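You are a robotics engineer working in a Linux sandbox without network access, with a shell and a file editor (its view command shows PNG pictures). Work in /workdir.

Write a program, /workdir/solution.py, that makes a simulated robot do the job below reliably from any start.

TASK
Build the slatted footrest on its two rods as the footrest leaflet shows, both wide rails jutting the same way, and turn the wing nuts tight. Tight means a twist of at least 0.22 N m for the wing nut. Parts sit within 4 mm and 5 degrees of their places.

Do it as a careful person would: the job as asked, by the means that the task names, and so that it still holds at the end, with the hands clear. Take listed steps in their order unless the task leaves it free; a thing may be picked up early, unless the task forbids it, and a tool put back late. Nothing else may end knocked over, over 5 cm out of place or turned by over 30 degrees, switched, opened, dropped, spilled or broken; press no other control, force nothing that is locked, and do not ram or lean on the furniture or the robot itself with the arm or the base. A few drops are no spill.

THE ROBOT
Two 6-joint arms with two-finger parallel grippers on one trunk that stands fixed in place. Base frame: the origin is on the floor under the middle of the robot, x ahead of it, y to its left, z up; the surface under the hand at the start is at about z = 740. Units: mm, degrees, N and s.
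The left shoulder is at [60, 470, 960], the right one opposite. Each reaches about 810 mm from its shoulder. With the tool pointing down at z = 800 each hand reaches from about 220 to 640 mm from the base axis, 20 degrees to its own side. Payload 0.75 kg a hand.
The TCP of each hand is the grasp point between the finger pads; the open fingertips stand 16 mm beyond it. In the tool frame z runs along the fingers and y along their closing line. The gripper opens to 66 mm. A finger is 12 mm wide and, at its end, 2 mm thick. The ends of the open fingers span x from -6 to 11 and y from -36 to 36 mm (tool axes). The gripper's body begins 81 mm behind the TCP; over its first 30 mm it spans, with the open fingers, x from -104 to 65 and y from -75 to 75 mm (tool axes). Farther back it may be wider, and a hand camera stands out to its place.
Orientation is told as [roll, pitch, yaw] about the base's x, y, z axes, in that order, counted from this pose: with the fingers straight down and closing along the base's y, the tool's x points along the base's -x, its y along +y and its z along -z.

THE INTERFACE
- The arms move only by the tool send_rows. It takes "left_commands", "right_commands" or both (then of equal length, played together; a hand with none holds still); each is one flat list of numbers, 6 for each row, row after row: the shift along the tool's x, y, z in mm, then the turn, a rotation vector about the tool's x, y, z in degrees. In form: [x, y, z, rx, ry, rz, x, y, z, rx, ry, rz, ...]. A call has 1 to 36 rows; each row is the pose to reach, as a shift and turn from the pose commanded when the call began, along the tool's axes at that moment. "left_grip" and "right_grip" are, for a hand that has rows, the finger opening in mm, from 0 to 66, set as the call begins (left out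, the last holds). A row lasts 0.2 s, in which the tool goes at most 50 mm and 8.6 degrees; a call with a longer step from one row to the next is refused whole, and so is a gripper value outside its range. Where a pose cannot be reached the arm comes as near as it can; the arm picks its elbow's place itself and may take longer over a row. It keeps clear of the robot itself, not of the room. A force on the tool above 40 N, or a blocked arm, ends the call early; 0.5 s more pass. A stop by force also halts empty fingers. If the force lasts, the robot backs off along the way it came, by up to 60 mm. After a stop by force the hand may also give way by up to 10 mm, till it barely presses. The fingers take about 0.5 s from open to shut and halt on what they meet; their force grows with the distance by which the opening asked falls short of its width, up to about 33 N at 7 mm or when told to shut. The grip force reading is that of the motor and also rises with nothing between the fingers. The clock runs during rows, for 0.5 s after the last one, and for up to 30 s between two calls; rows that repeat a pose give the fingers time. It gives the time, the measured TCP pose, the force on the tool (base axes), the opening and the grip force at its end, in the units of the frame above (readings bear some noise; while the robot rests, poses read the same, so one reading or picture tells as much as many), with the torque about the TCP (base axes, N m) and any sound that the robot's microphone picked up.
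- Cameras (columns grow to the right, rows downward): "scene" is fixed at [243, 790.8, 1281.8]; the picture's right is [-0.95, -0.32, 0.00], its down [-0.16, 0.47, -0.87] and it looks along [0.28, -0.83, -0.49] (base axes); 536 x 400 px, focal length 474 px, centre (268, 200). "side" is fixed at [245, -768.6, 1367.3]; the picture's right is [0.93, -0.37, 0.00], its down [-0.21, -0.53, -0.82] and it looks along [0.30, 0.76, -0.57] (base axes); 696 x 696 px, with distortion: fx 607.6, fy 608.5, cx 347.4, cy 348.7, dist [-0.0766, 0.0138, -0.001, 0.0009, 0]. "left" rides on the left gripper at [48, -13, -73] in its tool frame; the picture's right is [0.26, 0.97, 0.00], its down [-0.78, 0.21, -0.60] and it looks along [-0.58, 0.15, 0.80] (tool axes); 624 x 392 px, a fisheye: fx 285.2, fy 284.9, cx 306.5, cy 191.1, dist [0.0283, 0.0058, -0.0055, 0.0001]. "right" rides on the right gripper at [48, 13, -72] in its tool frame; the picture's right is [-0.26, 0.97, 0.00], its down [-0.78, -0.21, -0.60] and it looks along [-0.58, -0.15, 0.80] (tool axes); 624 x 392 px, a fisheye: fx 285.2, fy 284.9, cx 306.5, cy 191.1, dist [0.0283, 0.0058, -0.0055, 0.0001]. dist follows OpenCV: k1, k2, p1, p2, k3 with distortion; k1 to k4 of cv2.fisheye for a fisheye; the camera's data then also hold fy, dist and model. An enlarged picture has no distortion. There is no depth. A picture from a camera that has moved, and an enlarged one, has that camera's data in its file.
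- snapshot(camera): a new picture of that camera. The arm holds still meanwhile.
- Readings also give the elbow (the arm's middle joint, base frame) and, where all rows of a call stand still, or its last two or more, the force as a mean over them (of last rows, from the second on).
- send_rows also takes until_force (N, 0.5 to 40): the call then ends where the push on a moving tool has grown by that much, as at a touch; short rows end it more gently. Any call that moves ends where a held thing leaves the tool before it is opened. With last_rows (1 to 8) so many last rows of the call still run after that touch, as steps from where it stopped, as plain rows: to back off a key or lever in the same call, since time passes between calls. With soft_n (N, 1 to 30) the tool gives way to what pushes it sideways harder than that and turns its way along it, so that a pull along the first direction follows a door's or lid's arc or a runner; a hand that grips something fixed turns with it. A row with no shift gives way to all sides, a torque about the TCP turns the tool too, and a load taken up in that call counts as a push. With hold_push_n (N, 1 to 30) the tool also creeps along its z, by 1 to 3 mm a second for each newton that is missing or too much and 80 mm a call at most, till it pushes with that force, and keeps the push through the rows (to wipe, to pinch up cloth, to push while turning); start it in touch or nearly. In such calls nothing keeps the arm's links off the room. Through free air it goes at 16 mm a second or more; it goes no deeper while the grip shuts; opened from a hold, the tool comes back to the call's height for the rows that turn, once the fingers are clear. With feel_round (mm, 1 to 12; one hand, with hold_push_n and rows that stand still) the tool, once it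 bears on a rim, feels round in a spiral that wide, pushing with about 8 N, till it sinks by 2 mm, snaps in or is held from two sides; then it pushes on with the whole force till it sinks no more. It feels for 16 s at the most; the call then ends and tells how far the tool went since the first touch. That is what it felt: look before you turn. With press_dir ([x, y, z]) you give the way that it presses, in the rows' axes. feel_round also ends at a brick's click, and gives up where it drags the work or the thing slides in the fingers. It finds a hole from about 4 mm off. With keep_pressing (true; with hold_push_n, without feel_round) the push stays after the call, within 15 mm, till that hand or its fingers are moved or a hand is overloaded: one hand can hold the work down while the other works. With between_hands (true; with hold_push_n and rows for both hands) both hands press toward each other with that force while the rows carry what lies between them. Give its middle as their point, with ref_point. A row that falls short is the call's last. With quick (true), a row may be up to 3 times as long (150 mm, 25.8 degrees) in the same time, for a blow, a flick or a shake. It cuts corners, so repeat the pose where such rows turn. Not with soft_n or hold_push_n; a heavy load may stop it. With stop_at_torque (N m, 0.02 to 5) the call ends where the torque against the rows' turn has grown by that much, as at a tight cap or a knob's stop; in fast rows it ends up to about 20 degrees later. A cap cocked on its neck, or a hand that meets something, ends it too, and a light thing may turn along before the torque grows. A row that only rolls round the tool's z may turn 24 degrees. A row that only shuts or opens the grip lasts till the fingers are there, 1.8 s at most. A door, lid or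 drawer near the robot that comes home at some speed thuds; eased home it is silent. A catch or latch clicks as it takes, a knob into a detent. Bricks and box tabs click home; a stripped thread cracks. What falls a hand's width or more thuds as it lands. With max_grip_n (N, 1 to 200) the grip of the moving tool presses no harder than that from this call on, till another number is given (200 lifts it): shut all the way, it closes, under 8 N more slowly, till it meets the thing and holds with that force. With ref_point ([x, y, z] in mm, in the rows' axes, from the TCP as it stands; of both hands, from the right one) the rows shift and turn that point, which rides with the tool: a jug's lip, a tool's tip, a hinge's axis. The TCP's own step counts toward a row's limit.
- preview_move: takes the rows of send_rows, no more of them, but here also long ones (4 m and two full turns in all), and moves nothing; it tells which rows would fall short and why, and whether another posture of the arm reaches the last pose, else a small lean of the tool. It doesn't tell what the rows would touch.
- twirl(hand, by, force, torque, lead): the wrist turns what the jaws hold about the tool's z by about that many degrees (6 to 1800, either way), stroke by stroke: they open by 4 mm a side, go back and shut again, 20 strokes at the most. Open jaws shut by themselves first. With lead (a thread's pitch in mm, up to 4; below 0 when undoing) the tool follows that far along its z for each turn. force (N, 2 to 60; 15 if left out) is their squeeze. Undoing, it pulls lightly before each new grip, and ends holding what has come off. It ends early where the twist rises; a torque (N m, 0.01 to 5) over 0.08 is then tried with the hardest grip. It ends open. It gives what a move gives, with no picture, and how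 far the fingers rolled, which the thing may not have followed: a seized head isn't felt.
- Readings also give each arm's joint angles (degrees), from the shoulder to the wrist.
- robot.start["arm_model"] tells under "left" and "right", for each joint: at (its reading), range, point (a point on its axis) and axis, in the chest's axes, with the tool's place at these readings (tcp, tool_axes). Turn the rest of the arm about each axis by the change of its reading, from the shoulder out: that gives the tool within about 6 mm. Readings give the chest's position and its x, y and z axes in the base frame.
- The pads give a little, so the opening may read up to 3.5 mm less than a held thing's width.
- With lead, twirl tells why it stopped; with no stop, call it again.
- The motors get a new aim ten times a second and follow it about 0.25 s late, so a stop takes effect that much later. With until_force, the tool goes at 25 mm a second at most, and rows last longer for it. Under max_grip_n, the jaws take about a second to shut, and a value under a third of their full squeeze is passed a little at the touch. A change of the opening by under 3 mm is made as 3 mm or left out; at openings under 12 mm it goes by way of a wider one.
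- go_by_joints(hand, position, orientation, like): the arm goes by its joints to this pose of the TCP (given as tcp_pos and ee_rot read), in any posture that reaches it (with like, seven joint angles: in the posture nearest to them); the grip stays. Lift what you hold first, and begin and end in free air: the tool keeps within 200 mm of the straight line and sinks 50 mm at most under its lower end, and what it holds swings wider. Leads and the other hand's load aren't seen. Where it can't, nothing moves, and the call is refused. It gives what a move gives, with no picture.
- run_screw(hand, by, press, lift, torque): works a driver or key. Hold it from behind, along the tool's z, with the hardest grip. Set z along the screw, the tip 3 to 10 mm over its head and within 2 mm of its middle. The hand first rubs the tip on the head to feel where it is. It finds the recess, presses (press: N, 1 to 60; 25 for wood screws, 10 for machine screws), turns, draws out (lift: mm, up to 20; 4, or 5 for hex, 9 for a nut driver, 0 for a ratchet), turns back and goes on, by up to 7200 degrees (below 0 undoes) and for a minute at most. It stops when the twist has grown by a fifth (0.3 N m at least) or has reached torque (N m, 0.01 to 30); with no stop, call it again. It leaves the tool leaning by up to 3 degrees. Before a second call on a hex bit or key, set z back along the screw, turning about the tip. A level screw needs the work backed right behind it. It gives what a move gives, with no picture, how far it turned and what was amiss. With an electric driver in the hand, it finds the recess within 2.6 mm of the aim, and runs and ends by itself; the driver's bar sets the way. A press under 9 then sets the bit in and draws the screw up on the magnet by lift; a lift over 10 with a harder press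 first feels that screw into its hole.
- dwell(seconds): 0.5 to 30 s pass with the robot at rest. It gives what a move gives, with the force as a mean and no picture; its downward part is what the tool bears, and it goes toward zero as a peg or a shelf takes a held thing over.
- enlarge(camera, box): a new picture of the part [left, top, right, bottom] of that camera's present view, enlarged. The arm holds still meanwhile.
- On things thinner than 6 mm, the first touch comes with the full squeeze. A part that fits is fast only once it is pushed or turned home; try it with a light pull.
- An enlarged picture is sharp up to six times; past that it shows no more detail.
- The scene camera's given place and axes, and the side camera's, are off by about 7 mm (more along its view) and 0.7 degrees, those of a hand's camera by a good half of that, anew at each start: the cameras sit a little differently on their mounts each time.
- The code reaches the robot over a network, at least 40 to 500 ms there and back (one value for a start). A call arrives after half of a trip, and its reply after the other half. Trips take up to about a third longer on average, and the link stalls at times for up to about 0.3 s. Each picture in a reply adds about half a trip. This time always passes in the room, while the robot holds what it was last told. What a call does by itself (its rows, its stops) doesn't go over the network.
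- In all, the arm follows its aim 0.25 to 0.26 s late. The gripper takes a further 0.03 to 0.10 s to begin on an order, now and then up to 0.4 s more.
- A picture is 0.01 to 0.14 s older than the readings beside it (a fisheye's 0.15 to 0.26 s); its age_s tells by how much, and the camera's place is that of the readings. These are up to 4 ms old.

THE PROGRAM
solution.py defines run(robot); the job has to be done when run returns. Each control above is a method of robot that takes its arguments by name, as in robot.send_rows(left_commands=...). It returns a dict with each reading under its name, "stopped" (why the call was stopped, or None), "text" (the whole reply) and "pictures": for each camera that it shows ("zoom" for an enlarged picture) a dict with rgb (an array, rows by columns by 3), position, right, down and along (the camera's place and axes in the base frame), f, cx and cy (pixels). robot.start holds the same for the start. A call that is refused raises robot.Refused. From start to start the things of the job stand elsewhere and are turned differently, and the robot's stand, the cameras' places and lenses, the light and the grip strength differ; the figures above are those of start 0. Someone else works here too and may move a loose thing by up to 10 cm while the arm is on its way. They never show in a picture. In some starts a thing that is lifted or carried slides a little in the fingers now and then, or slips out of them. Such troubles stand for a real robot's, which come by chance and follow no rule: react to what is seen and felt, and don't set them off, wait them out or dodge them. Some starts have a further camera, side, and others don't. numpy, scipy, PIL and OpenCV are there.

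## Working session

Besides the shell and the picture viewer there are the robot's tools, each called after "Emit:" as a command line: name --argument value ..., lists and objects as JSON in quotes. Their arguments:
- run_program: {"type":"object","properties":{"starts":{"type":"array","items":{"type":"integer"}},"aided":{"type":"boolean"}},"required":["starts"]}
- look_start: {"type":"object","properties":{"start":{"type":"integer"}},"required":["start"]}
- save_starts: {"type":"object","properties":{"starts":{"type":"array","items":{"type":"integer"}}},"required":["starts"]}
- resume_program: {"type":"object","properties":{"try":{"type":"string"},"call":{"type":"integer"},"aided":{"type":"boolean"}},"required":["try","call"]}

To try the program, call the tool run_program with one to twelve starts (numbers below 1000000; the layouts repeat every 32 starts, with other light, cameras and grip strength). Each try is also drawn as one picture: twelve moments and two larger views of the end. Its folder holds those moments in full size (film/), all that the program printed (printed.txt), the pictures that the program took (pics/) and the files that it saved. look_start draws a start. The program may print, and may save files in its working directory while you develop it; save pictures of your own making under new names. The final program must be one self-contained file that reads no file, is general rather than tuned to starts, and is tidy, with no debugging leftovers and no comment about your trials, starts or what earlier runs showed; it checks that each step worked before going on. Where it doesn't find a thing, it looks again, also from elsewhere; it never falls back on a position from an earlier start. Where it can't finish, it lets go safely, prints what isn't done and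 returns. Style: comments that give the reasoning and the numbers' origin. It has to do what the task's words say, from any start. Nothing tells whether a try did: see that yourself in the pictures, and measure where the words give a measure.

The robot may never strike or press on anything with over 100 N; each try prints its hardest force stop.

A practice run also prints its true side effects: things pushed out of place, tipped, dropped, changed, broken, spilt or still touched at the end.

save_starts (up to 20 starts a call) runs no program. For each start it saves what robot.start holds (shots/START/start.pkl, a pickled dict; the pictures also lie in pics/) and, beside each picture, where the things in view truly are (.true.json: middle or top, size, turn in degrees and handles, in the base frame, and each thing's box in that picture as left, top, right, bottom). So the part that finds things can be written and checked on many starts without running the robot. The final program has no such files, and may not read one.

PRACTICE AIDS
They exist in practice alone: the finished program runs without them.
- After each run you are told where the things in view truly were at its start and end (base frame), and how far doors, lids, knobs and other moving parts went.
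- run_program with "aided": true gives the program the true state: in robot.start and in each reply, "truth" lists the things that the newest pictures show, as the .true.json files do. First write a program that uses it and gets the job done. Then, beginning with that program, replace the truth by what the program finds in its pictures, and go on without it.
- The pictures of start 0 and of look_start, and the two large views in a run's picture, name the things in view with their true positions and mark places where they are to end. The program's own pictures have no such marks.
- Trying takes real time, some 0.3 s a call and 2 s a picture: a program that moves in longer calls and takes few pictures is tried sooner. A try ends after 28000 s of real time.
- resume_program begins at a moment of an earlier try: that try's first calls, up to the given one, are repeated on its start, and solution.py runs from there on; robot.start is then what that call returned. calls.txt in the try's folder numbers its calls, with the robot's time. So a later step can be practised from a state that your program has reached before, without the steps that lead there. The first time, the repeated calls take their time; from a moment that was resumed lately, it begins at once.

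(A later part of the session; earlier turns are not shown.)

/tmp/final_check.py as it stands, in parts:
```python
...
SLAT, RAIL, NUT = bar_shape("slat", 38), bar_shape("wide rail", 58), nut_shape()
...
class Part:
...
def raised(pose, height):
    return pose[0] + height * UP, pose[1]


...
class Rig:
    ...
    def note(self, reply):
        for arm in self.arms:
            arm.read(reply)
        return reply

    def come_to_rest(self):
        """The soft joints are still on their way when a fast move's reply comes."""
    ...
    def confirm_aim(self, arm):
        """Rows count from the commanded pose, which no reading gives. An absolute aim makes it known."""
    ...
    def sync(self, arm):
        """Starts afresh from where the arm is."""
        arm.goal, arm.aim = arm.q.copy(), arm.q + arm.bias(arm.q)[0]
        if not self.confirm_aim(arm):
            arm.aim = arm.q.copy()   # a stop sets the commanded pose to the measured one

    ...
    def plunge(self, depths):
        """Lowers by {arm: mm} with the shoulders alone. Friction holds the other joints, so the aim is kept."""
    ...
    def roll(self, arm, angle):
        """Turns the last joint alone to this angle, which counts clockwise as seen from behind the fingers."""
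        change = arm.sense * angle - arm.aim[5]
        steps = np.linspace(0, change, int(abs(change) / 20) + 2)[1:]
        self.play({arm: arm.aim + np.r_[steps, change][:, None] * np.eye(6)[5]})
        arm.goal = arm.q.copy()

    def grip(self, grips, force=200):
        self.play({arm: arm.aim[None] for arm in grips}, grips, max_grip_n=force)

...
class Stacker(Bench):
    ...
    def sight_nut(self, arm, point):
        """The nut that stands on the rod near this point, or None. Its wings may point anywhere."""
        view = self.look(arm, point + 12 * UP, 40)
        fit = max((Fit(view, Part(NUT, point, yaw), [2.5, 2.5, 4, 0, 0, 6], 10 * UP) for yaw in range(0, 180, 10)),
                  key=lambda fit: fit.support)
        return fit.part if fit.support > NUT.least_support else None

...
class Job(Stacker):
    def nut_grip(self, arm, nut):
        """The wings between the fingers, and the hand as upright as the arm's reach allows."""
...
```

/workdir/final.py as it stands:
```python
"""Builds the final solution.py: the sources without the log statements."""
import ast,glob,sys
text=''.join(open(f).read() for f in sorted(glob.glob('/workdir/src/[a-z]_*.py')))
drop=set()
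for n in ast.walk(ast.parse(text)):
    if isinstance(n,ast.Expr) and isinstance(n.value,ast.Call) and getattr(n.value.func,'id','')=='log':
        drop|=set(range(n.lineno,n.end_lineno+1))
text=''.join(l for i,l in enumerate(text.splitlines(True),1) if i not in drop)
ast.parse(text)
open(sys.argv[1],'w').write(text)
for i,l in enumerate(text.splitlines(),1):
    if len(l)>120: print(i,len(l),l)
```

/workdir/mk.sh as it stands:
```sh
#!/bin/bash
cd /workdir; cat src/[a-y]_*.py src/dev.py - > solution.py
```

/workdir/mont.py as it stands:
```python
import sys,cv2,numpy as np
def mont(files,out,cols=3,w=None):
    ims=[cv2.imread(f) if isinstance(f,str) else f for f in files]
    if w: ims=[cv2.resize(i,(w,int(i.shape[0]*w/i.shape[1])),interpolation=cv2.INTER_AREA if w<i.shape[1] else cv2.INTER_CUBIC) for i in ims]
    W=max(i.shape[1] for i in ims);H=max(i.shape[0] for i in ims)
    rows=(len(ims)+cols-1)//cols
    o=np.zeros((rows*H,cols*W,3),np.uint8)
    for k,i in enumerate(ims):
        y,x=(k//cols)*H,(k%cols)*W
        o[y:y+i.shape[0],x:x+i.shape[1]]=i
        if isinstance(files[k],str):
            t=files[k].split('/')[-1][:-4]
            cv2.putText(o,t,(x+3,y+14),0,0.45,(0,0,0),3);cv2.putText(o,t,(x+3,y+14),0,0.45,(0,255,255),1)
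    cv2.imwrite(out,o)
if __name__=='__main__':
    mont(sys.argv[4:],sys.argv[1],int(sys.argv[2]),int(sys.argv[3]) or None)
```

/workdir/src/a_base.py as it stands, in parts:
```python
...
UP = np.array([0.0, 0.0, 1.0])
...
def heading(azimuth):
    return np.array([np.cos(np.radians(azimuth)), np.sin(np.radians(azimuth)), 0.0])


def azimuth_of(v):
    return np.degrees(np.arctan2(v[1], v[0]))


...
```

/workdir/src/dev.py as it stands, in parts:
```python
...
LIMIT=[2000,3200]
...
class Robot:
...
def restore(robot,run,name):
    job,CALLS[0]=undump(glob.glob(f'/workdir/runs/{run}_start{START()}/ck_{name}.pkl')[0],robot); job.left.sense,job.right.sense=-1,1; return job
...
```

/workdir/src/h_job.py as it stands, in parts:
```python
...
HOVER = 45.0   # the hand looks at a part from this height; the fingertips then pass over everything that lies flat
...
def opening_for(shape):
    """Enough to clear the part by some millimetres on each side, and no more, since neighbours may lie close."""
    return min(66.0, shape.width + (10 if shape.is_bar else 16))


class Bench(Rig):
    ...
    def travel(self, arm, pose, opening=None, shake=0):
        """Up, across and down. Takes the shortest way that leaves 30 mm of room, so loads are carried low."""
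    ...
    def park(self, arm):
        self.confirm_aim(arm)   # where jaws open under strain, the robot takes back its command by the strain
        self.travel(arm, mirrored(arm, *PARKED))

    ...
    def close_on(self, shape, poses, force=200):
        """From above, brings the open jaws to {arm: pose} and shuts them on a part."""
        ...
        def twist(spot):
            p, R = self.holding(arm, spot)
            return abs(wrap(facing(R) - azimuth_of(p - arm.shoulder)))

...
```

```bash
cd /workdir; for r in 039_start117 039_start122 041_start148 039_start121; do echo == $r; grep -E " (nut|twist|Mishap|play) " runs/$r/log.txt | awk '{printf "%s | ", $0; if ($3=="nut") printf "\n"}' | tail -4 | sed -E 's/[0-9]+ [0-9]+s //g; s/twist //g' | cut -c1-900; echo; grep -E " nut [01]" runs/$r/log.txt | tail -18 | sed -E 's/.* nut ([0-9.]+) \[ *[-0-9.]+ +[-0-9.]+ +([-0-9.]+) *\] ([-0-9.]+).*/\2:\3/' | tr '\n' ' '; echo; done
```

```text
== 039_start117
play 2.48 | -19.27 -0.39 -0.07 15.00 | -4.59 -0.08 0.02 14.20 | 9.81 0.53 0.03 14.20 | 24.69 0.65 0.10 14.70 | 39.80 0.53 0.11 15.10 | 54.80 0.53 0.11 15.40 | 69.83 0.51 -0.02 15.40 | 84.81 0.52 0.04 15.80 | 100.21 0.12 0.07 15.80 | 115.09 0.24 0.06 15.40 | 129.81 0.53 0.06 15.30 | 145.28 0.05 0.02 14.80 | 159.92 0.42 0.05 14.50 | 169.81 0.19 0.02 14.40 | nut 0.79 [549.38 -77.74 881.83] 71.99 | 
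play 1.47 | -18.38 0.03 0.00 15.10 | -3.49 0.14 0.04 14.40 | 11.37 0.28 0.08 14.50 | 26.28 0.37 0.11 14.80 | 41.32 0.33 0.06 15.30 | 56.19 0.45 0.09 15.60 | 71.30 0.35 0.09 15.90 | 86.30 0.35 0.08 16.10 | 101.29 0.36 0.03 15.80 | 116.50 0.14 0.07 15.80 | 131.48 0.17 0.04 15.40 | 146.59 0.06 0.00 15.00 | 161.31 0.33 0.05 14.70 | 169.50 0.50 0.08 14.40 | nut 0.76 [549.74 -77.43 881.61] 73.83 | 
play 1.26 | -19.51 -0.49 -0.05 15.00 | -5.40 0.39 0.09 14.40 | 8.79 1.20 0.21 14.50 | 23.52 1.48 0.22 15.40 | 38.24 1.76 0.33 16.10 | 40.82 3.18 0.47 15.60 | 44.62 3.38 0.54 15.80 | 48.33 3.67 0.64 15.80 | nut 0.81 [548.35 -77.22 880.99] 29.76 | 
play 0.64 | 

862 1440s load wing nut 0.88 [ 0.02  0.03 -0.04] [ 0.16 -0.03  0.08] up [ 0. -0.  1.] in [ 3.74  0.77 10.65] 14.80 867 1448s load wing nut 0.91 [-0.14 -0.08  0.08] [ 0.15 -0.62 -0.36] up [-0. -0.  1.] in [ 3.87  0.8  10.52] 14.80 888.02:39.58 888.3:39.53 888.86:61.60 888.37:71.54 887.64:71.50 887.26:73.34 886.45:72.08 885.82:73.58 885.09:73.42 884.68:71.73 883.97:72.67 883.25:71.42 882.83:73.18 881.83:71.99 881.61:73.83 880.99:29.76 
== 039_start122
play 1.60 | -20.34 -0.24 0.03 15.80 | -5.09 -0.49 0.03 15.00 | 9.83 -0.41 -0.00 14.20 | 24.51 -0.09 0.04 14.50 | 39.31 0.11 0.09 15.00 | 54.81 -0.39 0.05 15.20 | 69.53 -0.11 0.11 15.50 | 84.44 -0.02 0.03 15.50 | 99.69 -0.28 0.03 15.50 | 114.79 -0.37 0.03 15.50 | 129.51 -0.09 0.06 15.50 | 144.63 -0.21 0.05 15.00 | 159.39 0.03 0.04 14.50 | 170.19 -0.19 0.05 14.50 | nut 0.82 [543.91 -80.34 881.63] 73.59 | 
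play 0.64 | -18.03 0.03 0.05 15.20 | -2.72 -0.28 0.02 15.00 | 12.18 -0.17 0.03 14.20 | 27.09 -0.09 0.04 14.20 | 42.09 -0.09 0.07 14.50 | 57.03 -0.03 0.08 14.80 | 72.10 -0.09 0.08 14.80 | 87.22 -0.21 0.06 14.80 | 101.96 0.04 0.07 14.80 | 117.11 -0.10 0.02 14.80 | 131.92 0.08 0.04 14.50 | 146.80 0.21 0.13 14.50 | 161.81 0.20 0.08 14.20 | 169.57 0.43 0.11 14.20 | nut 0.81 [543.55 -80.16 880.92] 75.47 | 
play -0.07 | -19.02 -0.81 -0.04 15.00 | -4.90 0.07 0.10 14.50 | 9.18 0.99 0.20 14.80 | 24.32 0.85 0.21 15.50 | 37.78 2.38 0.44 16.00 | 41.42 2.75 0.54 16.00 | 45.14 3.02 0.57 16.20 | 48.29 3.87 0.71 16.50 | nut 0.83 [543.33 -80.14 880.68] 31.99 | 
play -0.31 | 

867 1468s load wing nut 0.92 [ 0.03  0.03 -0.03] [-0.07  0.07  0.  ] up [0.01 0.01 1.  ] in [ 2.26  0.54 10.55] 15.00 877 1494s load wing nut 0.90 [-0.21 -0.14  0.18] [ 0.92 -0.85  0.23] up [-0. -0.  1.] in [ 2.45  0.56 10.3 ] 15.00 888.07:39.87 888.19:39.92 888.77:66.22 887.91:74.77 887.45:76.30 886.82:76.92 886.02:72.48 885.41:75.90 885.:74.23 884.41:74.24 883.57:74.80 883.04:77.13 882.6:76.39 881.63:73.59 880.92:75.47 880.68:31.99 
== 041_start148
play 0.85 | -18.61 -0.17 0.01 14.80 | -4.22 0.44 0.07 14.20 | 10.60 0.62 0.13 14.20 | 25.30 0.92 0.14 14.80 | 40.76 0.46 0.12 15.30 | 55.70 0.52 0.05 15.70 | 70.60 0.61 0.09 15.80 | 85.80 0.42 0.06 15.80 | 100.81 0.41 0.06 15.70 | 115.83 0.39 0.04 15.50 | 131.12 0.10 0.05 15.30 | 145.69 0.53 0.09 14.90 | 160.94 0.27 0.03 14.60 | 169.11 0.89 0.12 14.60 | nut 0.77 [555.28 -77.22 881.15] 74.47 | 
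play 0.55 | Mishap the jaws shut to 18.2 mm on the wing nut | nut 0.76 [555.35 -77.2  881.29] 74.55 | 
play 0.68 | -22.19 0.20 0.01 14.80 | -7.71 0.72 0.11 14.40 | 6.68 1.33 0.21 14.60 | 21.13 1.88 0.32 15.50 | 24.60 2.41 0.35 14.90 | 28.07 2.94 0.41 14.90 | 32.09 2.92 0.49 15.10 | 35.69 3.32 0.51 15.50 | 39.80 3.21 0.52 15.70 | 43.46 3.55 0.57 16.00 | 47.40 3.61 0.54 16.40 | 51.11 3.90 0.58 16.60 | 54.60 4.41 0.66 16.60 | nut 0.80 [554.06 -76.79 880.7 ] 27.65 | 
play 0.09 | 

774 1182s load wing nut 0.90 [-0.09 -0.06  0.1 ] [ 0.57 -0.84 -0.15] up [-0.  0.  1.] in [ 3.74  0.4  10.15] 14.80 888.06:39.15 888.52:39.13 888.48:67.77 887.95:73.30 887.33:73.64 886.7:72.85 886.06:70.80 885.59:71.41 884.96:72.06 884.31:71.81 883.73:72.84 882.96:70.94 882.29:72.29 881.46:71.47 881.15:74.47 881.29:74.55 880.7:27.65 
== 039_start121
play 2.04 | -19.12 0.15 -0.04 15.50 | -4.12 0.15 -0.02 14.20 | 10.41 0.61 0.06 14.20 | 25.10 0.93 0.10 14.40 | 40.23 0.80 0.12 14.70 | 55.32 0.71 0.08 15.00 | 70.41 0.62 0.08 15.20 | 85.40 0.63 0.07 15.20 | 100.51 0.51 0.07 15.20 | 115.42 0.60 0.06 15.00 | 130.61 0.42 0.05 14.90 | 145.49 0.53 0.04 14.60 | 160.51 0.51 0.04 14.40 | 169.41 0.59 0.03 14.20 | nut 0.81 [545.01 -81.76 881.81] 75.84 | 
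play 1.08 | -19.40 0.29 -0.02 14.90 | -4.30 0.19 0.05 14.20 | 10.12 0.77 0.06 14.20 | 25.14 0.75 0.09 14.60 | 40.30 0.59 0.08 14.70 | 55.10 0.79 0.06 15.20 | 70.19 0.70 0.10 15.40 | 85.10 0.78 0.07 15.40 | 100.37 0.52 0.07 15.40 | 115.29 0.60 0.08 15.40 | 130.37 0.51 0.04 15.00 | 145.48 0.40 0.07 14.90 | 160.10 0.79 0.05 14.60 | 169.09 0.91 0.03 14.20 | nut 0.76 [544.94 -81.79 881.32] 76.73 | 
play 0.60 | -20.46 0.35 0.00 15.00 | -5.97 0.86 0.10 14.20 | 9.21 0.68 0.10 14.20 | 23.70 1.19 0.17 14.60 | 38.23 1.66 0.22 14.90 | 52.61 2.28 0.33 15.40 | 56.29 2.60 0.38 15.00 | 59.82 3.07 0.41 15.00 | 63.51 3.37 0.51 15.00 | 67.10 3.79 0.61 15.20 | nut 0.80 [545.26 -81.68 880.72] 5.60 | 
play -0.01 | 

831 1271s load wing nut 0.88 [-0.06 -0.07 -0.01] [-0.16 -0.05 -0.07] up [0.   0.01 1.  ] in [3.26 0.1  9.68] 14.70 835 1275s load wing nut 0.91 [ 0.07  0.05 -0.08] [-0.05 -0.03  0.04] up [-0. -0.  1.] in [3.21 0.1  9.79] 14.70 842 1290s load wing nut 0.92 [-0.19 -0.13  0.16] [ 0.81 -0.88 -0.06] up [ 0. -0.  1.] in [3.38 0.11 9.57] 14.70 888.02:38.67 888.07:38.62 888.54:77.74 887.51:76.74 886.79:74.94 886.65:75.57 885.85:76.52 885.05:76.25 884.89:77.78 883.81:75.84 883.65:75.88 882.77:75.68 881.81:75.84 881.32:76.73 880.72:5.60 
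```

```bash
cd /workdir; grep CHECKPOINT runs/041_start148/log.txt | tail -2; tail -2 runs/041_start148/calls.txt; grep CHECKPOINT runs/041_start156/log.txt | tail -1; tail -1 runs/041_start156/calls.txt
cat > /tmp/tight.py <<'EOF'
def run(robot):
    LIMIT[:]=[1800,5000]
    job=restore(Robot(robot),'041','s11'); job.note(robot.start); job.moving=True; job.come_to_rest()
    for arm in job.arms: job.sync(arm)
    for arm,place in list(zip(job.arms,job.stack[-2:]))[::-1]:
        outward=heading(azimuth_of(place.p-arm.shoulder))
        job.travel(arm, raised(job.nut_grip(arm, Part(NUT, place.p, azimuth_of(outward))), HOVER), opening_for(NUT))
        free=[]
        for k in range(1,7): job.roll(arm,arm.sense*arm.aim[5]+2); free.append(round(float(job.twist(arm)),2))
        print(arm.side,'twist read in free air',free)
        job.roll(arm,0); point=place.p-7*UP
        for target in (0.33,0.42,0.52):
            nut=job.sight_nut(arm,point); point=nut.p; out=[]
            try:
                p,R=job.nut_grip(arm,nut); job.close_on(NUT,{arm:(p-1.5*outward,R)})
                while job.twist(arm)<target and len(out)<35:
                    job.roll(arm,arm.sense*arm.aim[5]+2); out.append((round(float(arm.sense*arm.q[5]),1),round(float(job.twist(arm)),2)))
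            except Trouble as t: print('trouble',t)
            job.grip({arm:opening_for(NUT)}); job.plunge({arm:-40}); job.roll(arm,0); job.confirm_aim(arm)
            after=job.sight_nut(arm,point)
            print(arm.side,out,'yaw before %.1f after %.1f'%(nut.yaw,after.yaw))
        job.park(arm)
EOF
./mk.sh < /tmp/tight.py
```

```text
730 1112s CHECKPOINT s10
1030 1589s CHECKPOINT s11
1029 1584.8 s go_by_joints
1030 1588.6 s send_rows
988 1880s CHECKPOINT s11
988 1879.8 s send_rows
```

Emit:
resume_program --try "041_start148" --call 1030 --aided true

```text
start 148: the program ran to its end; ended at 1813 s after 187 calls; force stops 0; side effects: none; picture: runs/047_start148/film.png
truly, at the start (base frame, mm): round spacer middle [468.0, 177.0, 750.0], turned 108.0 degrees; round spacer middle [401.0, 304.0, 750.0], turned 70.0 degrees; footrest slat middle [582.0, -185.0, 750.0], turned 180.0 degrees; round spacer middle [523.0, 251.0, 750.0], turned 122.0 degrees; round spacer middle [593.0, 360.0, 750.0], turned 90.0 degrees; footrest slat middle [566.0, -240.0, 750.0], turned 180.0 degrees; round spacer middle [662.0, 198.0, 750.0], turned 119.0 degrees; round spacer middle [690.0, 278.0, 750.0], turned 68.0 degrees; wide beech rail middle [493.0, -339.0, 750.0], turned 171.0 degrees; wing nut middle [417.0, 170.0, 752.0], turned 94.0 degrees; wing nut middle [478.0, 323.0, 752.0], turned 111.0 degrees; locking peg middle [469.0, 526.0, 760.0], turned 90.0 degrees; peg rest middle [472.0, 550.0, 750.0], turned -90.0 degrees; rail with two rods middle [557.0, 30.0, 817.0], turned -90.0 degrees; locking peg middle [469.0, 574.0, 760.0], turned 90.0 degrees; tote side middle [541.0, 580.0, 788.0], turned -90.0 degrees
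truly, at the end (base frame, mm): round spacer middle [547.0, -79.0, 770.0], turned 41.0 degrees; round spacer middle [547.0, 141.0, 850.0], turned 33.0 degrees; footrest slat middle [547.0, 31.0, 830.0], turned -90.0 degrees; round spacer middle [547.0, 140.0, 810.0], turned 123.0 degrees; round spacer middle [546.0, -80.0, 850.0], turned 42.0 degrees; footrest slat middle [547.0, 30.0, 790.0], turned -90.0 degrees; round spacer middle [547.0, 140.0, 770.0], turned 112.0 degrees; round spacer middle [546.0, -79.0, 810.0], turned 18.0 degrees; wide beech rail middle [556.0, 30.0, 870.0], turned -90.0 degrees; wing nut middle [548.0, 141.0, 892.0], turned 97.0 degrees; wing nut middle [547.0, -79.0, 892.0], turned 26.0 degrees; locking peg middle [469.0, 526.0, 760.0], turned 90.0 degrees; peg rest middle [472.0, 550.0, 750.0], turned -90.0 degrees; locking peg middle [469.0, 574.0, 760.0], turned 90.0 degrees; tote side middle [541.0, 580.0, 788.0], turned -90.0 degrees; short board stand middle [567.0, 580.0, 758.0], turned 0.0 degrees
right twist read in free air [0.01, 0.03, 0.03, -0.04, -0.02, 0.03]
right [(11.1, 0.2), (13.2, 0.23), (15.3, 0.16), (17.3, 0.12), (19.6, 0.14), (21.5, 0.1), (23.7, 0.07), (25.9, 0.05), (28.0, 0.07), (29.5, 0.1), (31.2, 0.17), (33.0, 0.24), (34.4, 0.29), (36.1, 0.33), (38.1, 0.37)] yaw before 27.5 after 27.5
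right [(9.8, 0.35), (12.5, 0.32), (14.7, 0.27), (17.1, 0.2), (20.1, 0.09), (21.9, 0.14), (23.4, 0.12), (25.5, 0.15), (27.3, 0.2), (28.8, 0.2), (30.9, 0.21), (32.2, 0.33), (33.8, 0.37), (35.1, 0.52)] yaw before 27.5 after 27.2
right [(10.9, 0.23), (13.4, 0.18), (15.2, 0.15), (17.4, 0.2), (19.7, 0.16), (21.7, 0.17), (23.9, 0.15), (26.0, 0.07), (28.0, 0.07), (29.9, 0.11), (32.1, 0.09), (33.2, 0.18), (34.8, 0.28), (36.4, 0.33), (38.3, 0.38), (40.0, 0.39), (41.4, 0.5), (43.3, 0.55)] yaw before 27.3 after 26.8
left twist read in free air [-0.0, 0.02, 0.02, -0.0, 0.02, 0.01]
left [(46.2, 0.13), (47.8, 0.15), (50.3, 0.14), (53.2, -0.05), (55.1, -0.03), (57.0, 0.06), (58.6, 0.03), (60.7, 0.05), (62.4, 0.07), (64.0, 0.14), (66.1, 0.12), (67.8, 0.19), (69.3, 0.27), (70.6, 0.4)] yaw before 98.5 after 98.0
left [(46.7, 0.07), (49.0, 0.03), (50.8, 0.04), (52.8, 0.07), (54.3, 0.12), (56.2, 0.13), (57.9, 0.16), (60.1, 0.17), (62.5, 0.09), (63.6, 0.29), (64.9, 0.37), (66.2, 0.46)] yaw before 98.1 after 97.6
left [(46.5, 0.2), (48.4, 0.18), (50.5, 0.15), (52.7, 0.12), (55.2, 0.05), (57.5, 0.05), (59.8, -0.07), (61.8, -0.04), (63.5, 0.05), (65.2, 0.1), (66.7, 0.16), (68.5, 0.17), (69.9, 0.24), (71.3, 0.29), (73.2, 0.35), (74.5, 0.48), (75.9, 0.58)] yaw before 97.6 after 96.8
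```

```bash
cd /workdir; python3 final.py solution.py; md5sum solution.py /tmp/final_v1.py; for s in 201 204 208; do echo == $s; ls runs/046_start$s | tr '\n' ' '; ls runs/046_start$s/pics | wc -l; grep -vE "^[0-9]+ [0-9.]+ s (send_rows|dwell|snapshot|enlarge|go_by_joints)$" runs/046_start$s/calls.txt | head; done; ls runs/046_start201/pics | grep png | awk -F_ '{print $1"_"$2}' | tr '\n' ' ' | cut -c1-5000
```

```text
f5ef133a8e17210571657b75e8ad7cb5  solution.py
f5ef133a8e17210571657b75e8ad7cb5  /tmp/final_v1.py
== 201
calls.txt film film.png pics printed.txt solution.py 524
== 204
calls.txt film film.png pics printed.txt solution.py 450
== 208
calls.txt film film.png pics printed.txt solution.py 388
000_left.png 000_right.png 000_scene.png 000_side.png 006_left.png 007_right.png 010_left.png 011_right.png 015_left.png 016_right.png 019_left.png 021_right.png 024_left.png 025_right.png 029_left.png 030_right.png 034_left.png 035_right.png 038_left.png 039_right.png 043_left.png 044_right.png 047_left.png 048_right.png 052_left.png 053_right.png 057_left.png 058_right.png 063_zoom.png 072_zoom.png 077_zoom.png 078_zoom.png 082_zoom.png 083_zoom.png 091_zoom.png 098_zoom.png 1007_zoom.png 1013_zoom.png 1021_zoom.png 1024_zoom.png 1032_zoom.png 1040_zoom.png 1044_zoom.png 1045_zoom.png 1048_zoom.png 1049_zoom.png 1053_zoom.png 1059_zoom.png 105_zoom.png 1063_zoom.png 1076_zoom.png 1090_zoom.png 1104_zoom.png 1119_zoom.png 1133_zoom.png 113_zoom.png 1147_zoom.png 1162_zoom.png 1176_zoom.png 117_zoom.png 1200_zoom.png 1214_zoom.png 1236_zoom.png 1260_zoom.png 126_zoom.png 1285_zoom.png 1307_zoom.png 134_zoom.png 139_zoom.png 140_zoom.png 143_zoom.png 144_zoom.png 149_zoom.png 156_zoom.png 162_right.png 169_right.png 173_right.png 181_left.png 182_right.png 189_left.png 190_right.png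 195_left.png 196_zoom.png 197_right.png 198_zoom.png 201_left.png 202_zoom.png 203_right.png 204_zoom.png 209_left.png 210_right.png 216_zoom.png 220_zoom.png 228_zoom.png 235_zoom.png 240_zoom.png 241_zoom.png 244_zoom.png 245_zoom.png 249_zoom.png 256_zoom.png 261_zoom.png 269_zoom.png 272_zoom.png 281_zoom.png 288_zoom.png 293_zoom.png 294_zoom.png 297_zoom.png 298_zoom.png 303_zoom.png 310_zoom.png 315_right.png 323_right.png 326_right.png 333_left.png 334_right.png 342_left.png 343_right.png 347_left.png 348_zoom.png 349_right.png 350_zoom.png 353_left.png 354_zoom.png 355_right.png 356_zoom.png 366_left.png 367_right.png 374_zoom.png 377_zoom.png 384_zoom.png 392_zoom.png 395_zoom.png 401_zoom.png 409_zoom.png 414_zoom.png 415_zoom.png 418_zoom.png 419_zoom.png 423_zoom.png 429_zoom.png 435_zoom.png 442_zoom.png 445_zoom.png 453_zoom.png 461_zoom.png 465_zoom.png 466_zoom.png 469_zoom.png 470_zoom.png 474_zoom.png 481_zoom.png 486_right.png 493_right.png 496_right.png 504_left.png 505_right.png 512_left.png 513_right.png 517_left.png 518_zoom.png 519_right.png 520_zoom.png 523_left.png 524_zoom.png 525_right.png 526_zoom.png 539_zoom.png 542_zoom.png 549_left.png 550_right.png 553_left.png 554_right.png 557_left.png 558_right.png 561_left.png 562_right.png 565_left.png 566_right.png 570_left.png 571_right.png 574_left.png 575_right.png 578_left.png 579_right.png 582_left.png 583_right.png 586_left.png 587_right.png 590_left.png 591_right.png 594_left.png 595_right.png 601_left.png 602_right.png 617_zoom.png 620_zoom.png 627_left.png 628_right.png 632_left.png 633_right.png 636_left.png 637_right.png 640_left.png 641_right.png 644_left.png 645_right.png 648_left.png 649_right.png 652_left.png 653_right.png 656_left.png 657_right.png 660_left.png 661_right.png 664_left.png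 665_right.png 668_left.png 669_right.png 672_left.png 673_right.png 678_left.png 686_left.png 689_left.png 696_left.png 697_right.png 704_left.png 705_right.png 709_left.png 710_zoom.png 711_right.png 712_zoom.png 716_left.png 717_zoom.png 718_right.png 719_zoom.png 723_left.png 724_right.png 730_zoom.png 733_zoom.png 740_zoom.png 748_zoom.png 753_zoom.png 754_zoom.png 757_zoom.png 758_zoom.png 766_zoom.png 772_zoom.png 775_zoom.png 789_zoom.png 803_zoom.png 817_zoom.png 832_zoom.png 846_zoom.png 861_zoom.png 875_zoom.png 889_zoom.png 914_zoom.png 938_zoom.png 963_zoom.png 987_zoom.png 
```

View /workdir/runs/046_start201/film.png

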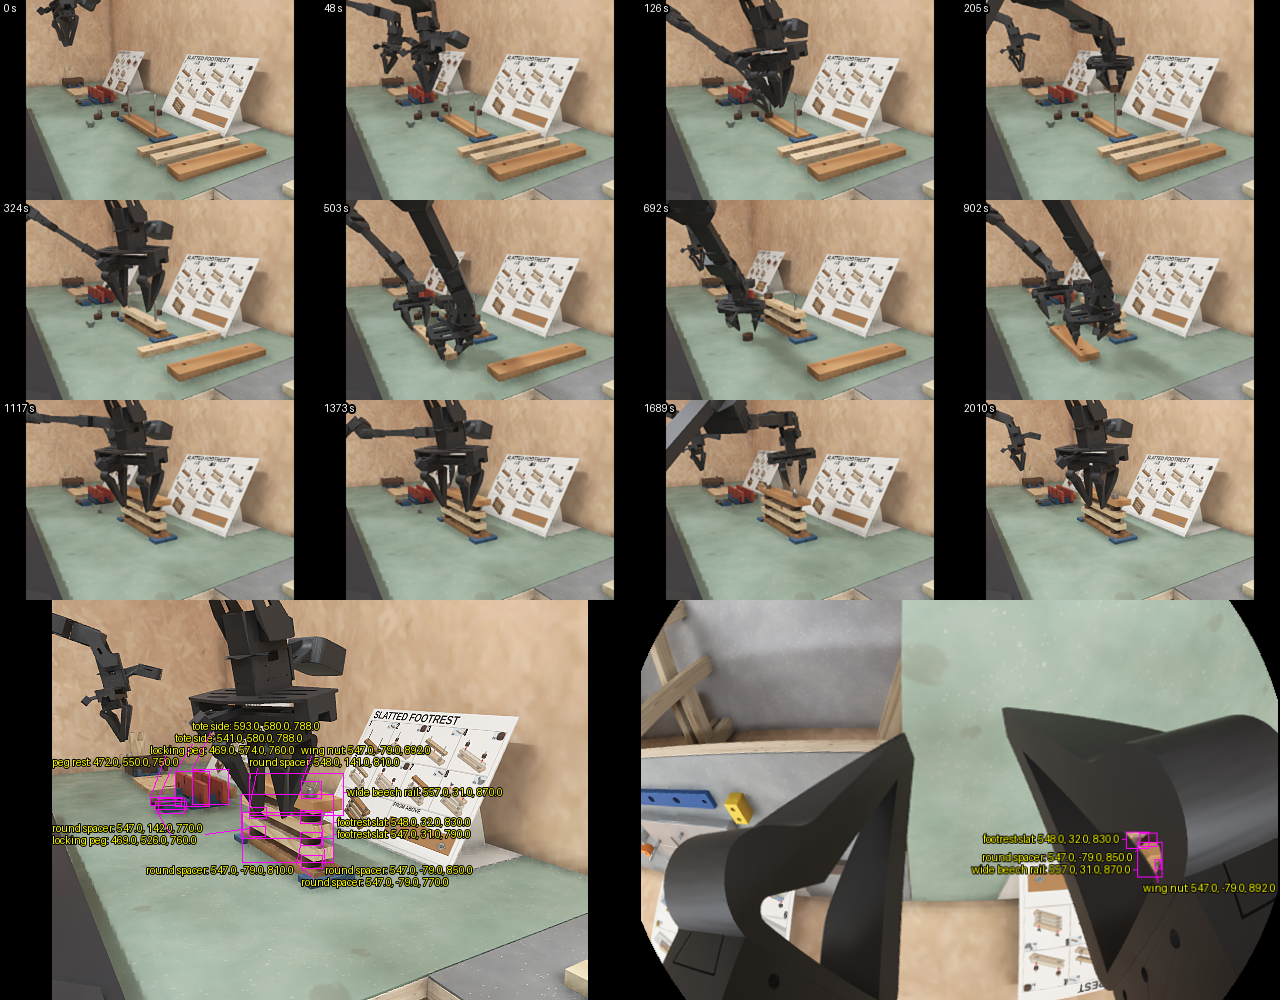

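```bash
cd /workdir; P=runs/046_start201/pics; python3 mont.py v/m201.png 4 440 $P/512_left.png $P/517_left.png $P/518_zoom.png $P/520_zoom.png $P/523_left.png $P/524_zoom.png $P/525_right.png $P/526_zoom.png $P/561_left.png $P/562_right.png $P/601_left.png $P/602_right.png $P/627_left.png $P/640_left.png $P/641_right.png $P/678_left.png; sed -n 595,622p runs/046_start201/calls.txt | tr '\n' ';'; ls runs/046_start204/pics | grep png | sort -n | awk -F_ '{printf "%s%s ", $1, substr($2,1,1)}'
```

```text
595 965.3 s dwell;596 965.5 s snapshot;597 965.8 s snapshot;598 968.0 s send_rows;599 969.2 s dwell;600 969.5 s snapshot;601 969.8 s snapshot;602 971.9 s send_rows;603 973.1 s dwell;604 973.3 s snapshot;605 973.5 s snapshot;606 976.4 s send_rows;607 977.5 s dwell;608 977.7 s snapshot;609 978.0 s snapshot;610 979.8 s send_rows;611 981.0 s dwell;612 981.2 s snapshot;613 981.5 s snapshot;614 983.9 s send_rows;615 985.1 s dwell;616 985.3 s snapshot;617 985.6 s snapshot;618 988.8 s send_rows;619 990.0 s dwell;620 990.2 s snapshot;621 990.5 s snapshot;622 992.7 s send_rows;000l 000r 000s 000s 006l 007r 010l 012r 015l 016r 020l 021r 025l 026r 029l 030r 034l 035r 038l 040r 043l 044r 048l 049r 053l 054r 058l 059r 064z 074z 078z 085z 093z 098z 099z 103z 104z 109z 116z 122z 130z 135z 144z 152z 157z 158z 161z 162z 168z 175z 180r 188r 192r 199l 200r 208l 209r 214l 215z 216r 217z 220l 221z 222r 223z 227l 228r 235z 238z 246z 254z 258z 259z 262z 263z 268z 274z 280z 287z 290z 299z 307z 311z 312z 315z 316z 320z 327z 332r 340r 343r 350l 351r 359l 360r 364l 365z 366r 367z 370l 371z 372r 373z 377l 378r 385z 388z 395z 403z 406z 412z 419z 424z 425z 428z 429z 433z 439z 445z 452z 455z 464z 471z 475z 476z 479z 480z 484z 491z 496r 511z 515z 522l 523r 526l 527r 530l 531r 534l 535r 538l 539r 542l 543r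 546l 547r 550l 551r 555l 556r 559l 560r 563l 564r 567l 568r 572r 580r 583r 590l 591r 598l 599r 603l 604z 605r 606z 609l 610z 612r 613z 618l 619r 625z 628z 635z 644z 648z 649z 652z 653z 657z 663z 666z 680z 693z 708z 722z 736z 751z 765z 780z 804z 829z 853z 863z 888z 908z 914z 922z 925z 933z 941z 945z 946z 949z 950z 954z 961z 967z 970z 983z 996z 1011z 1025z 1039z 1054z 1068z 1082z 1096z 1121z 1145z 1170z 1194z 1214z 
```

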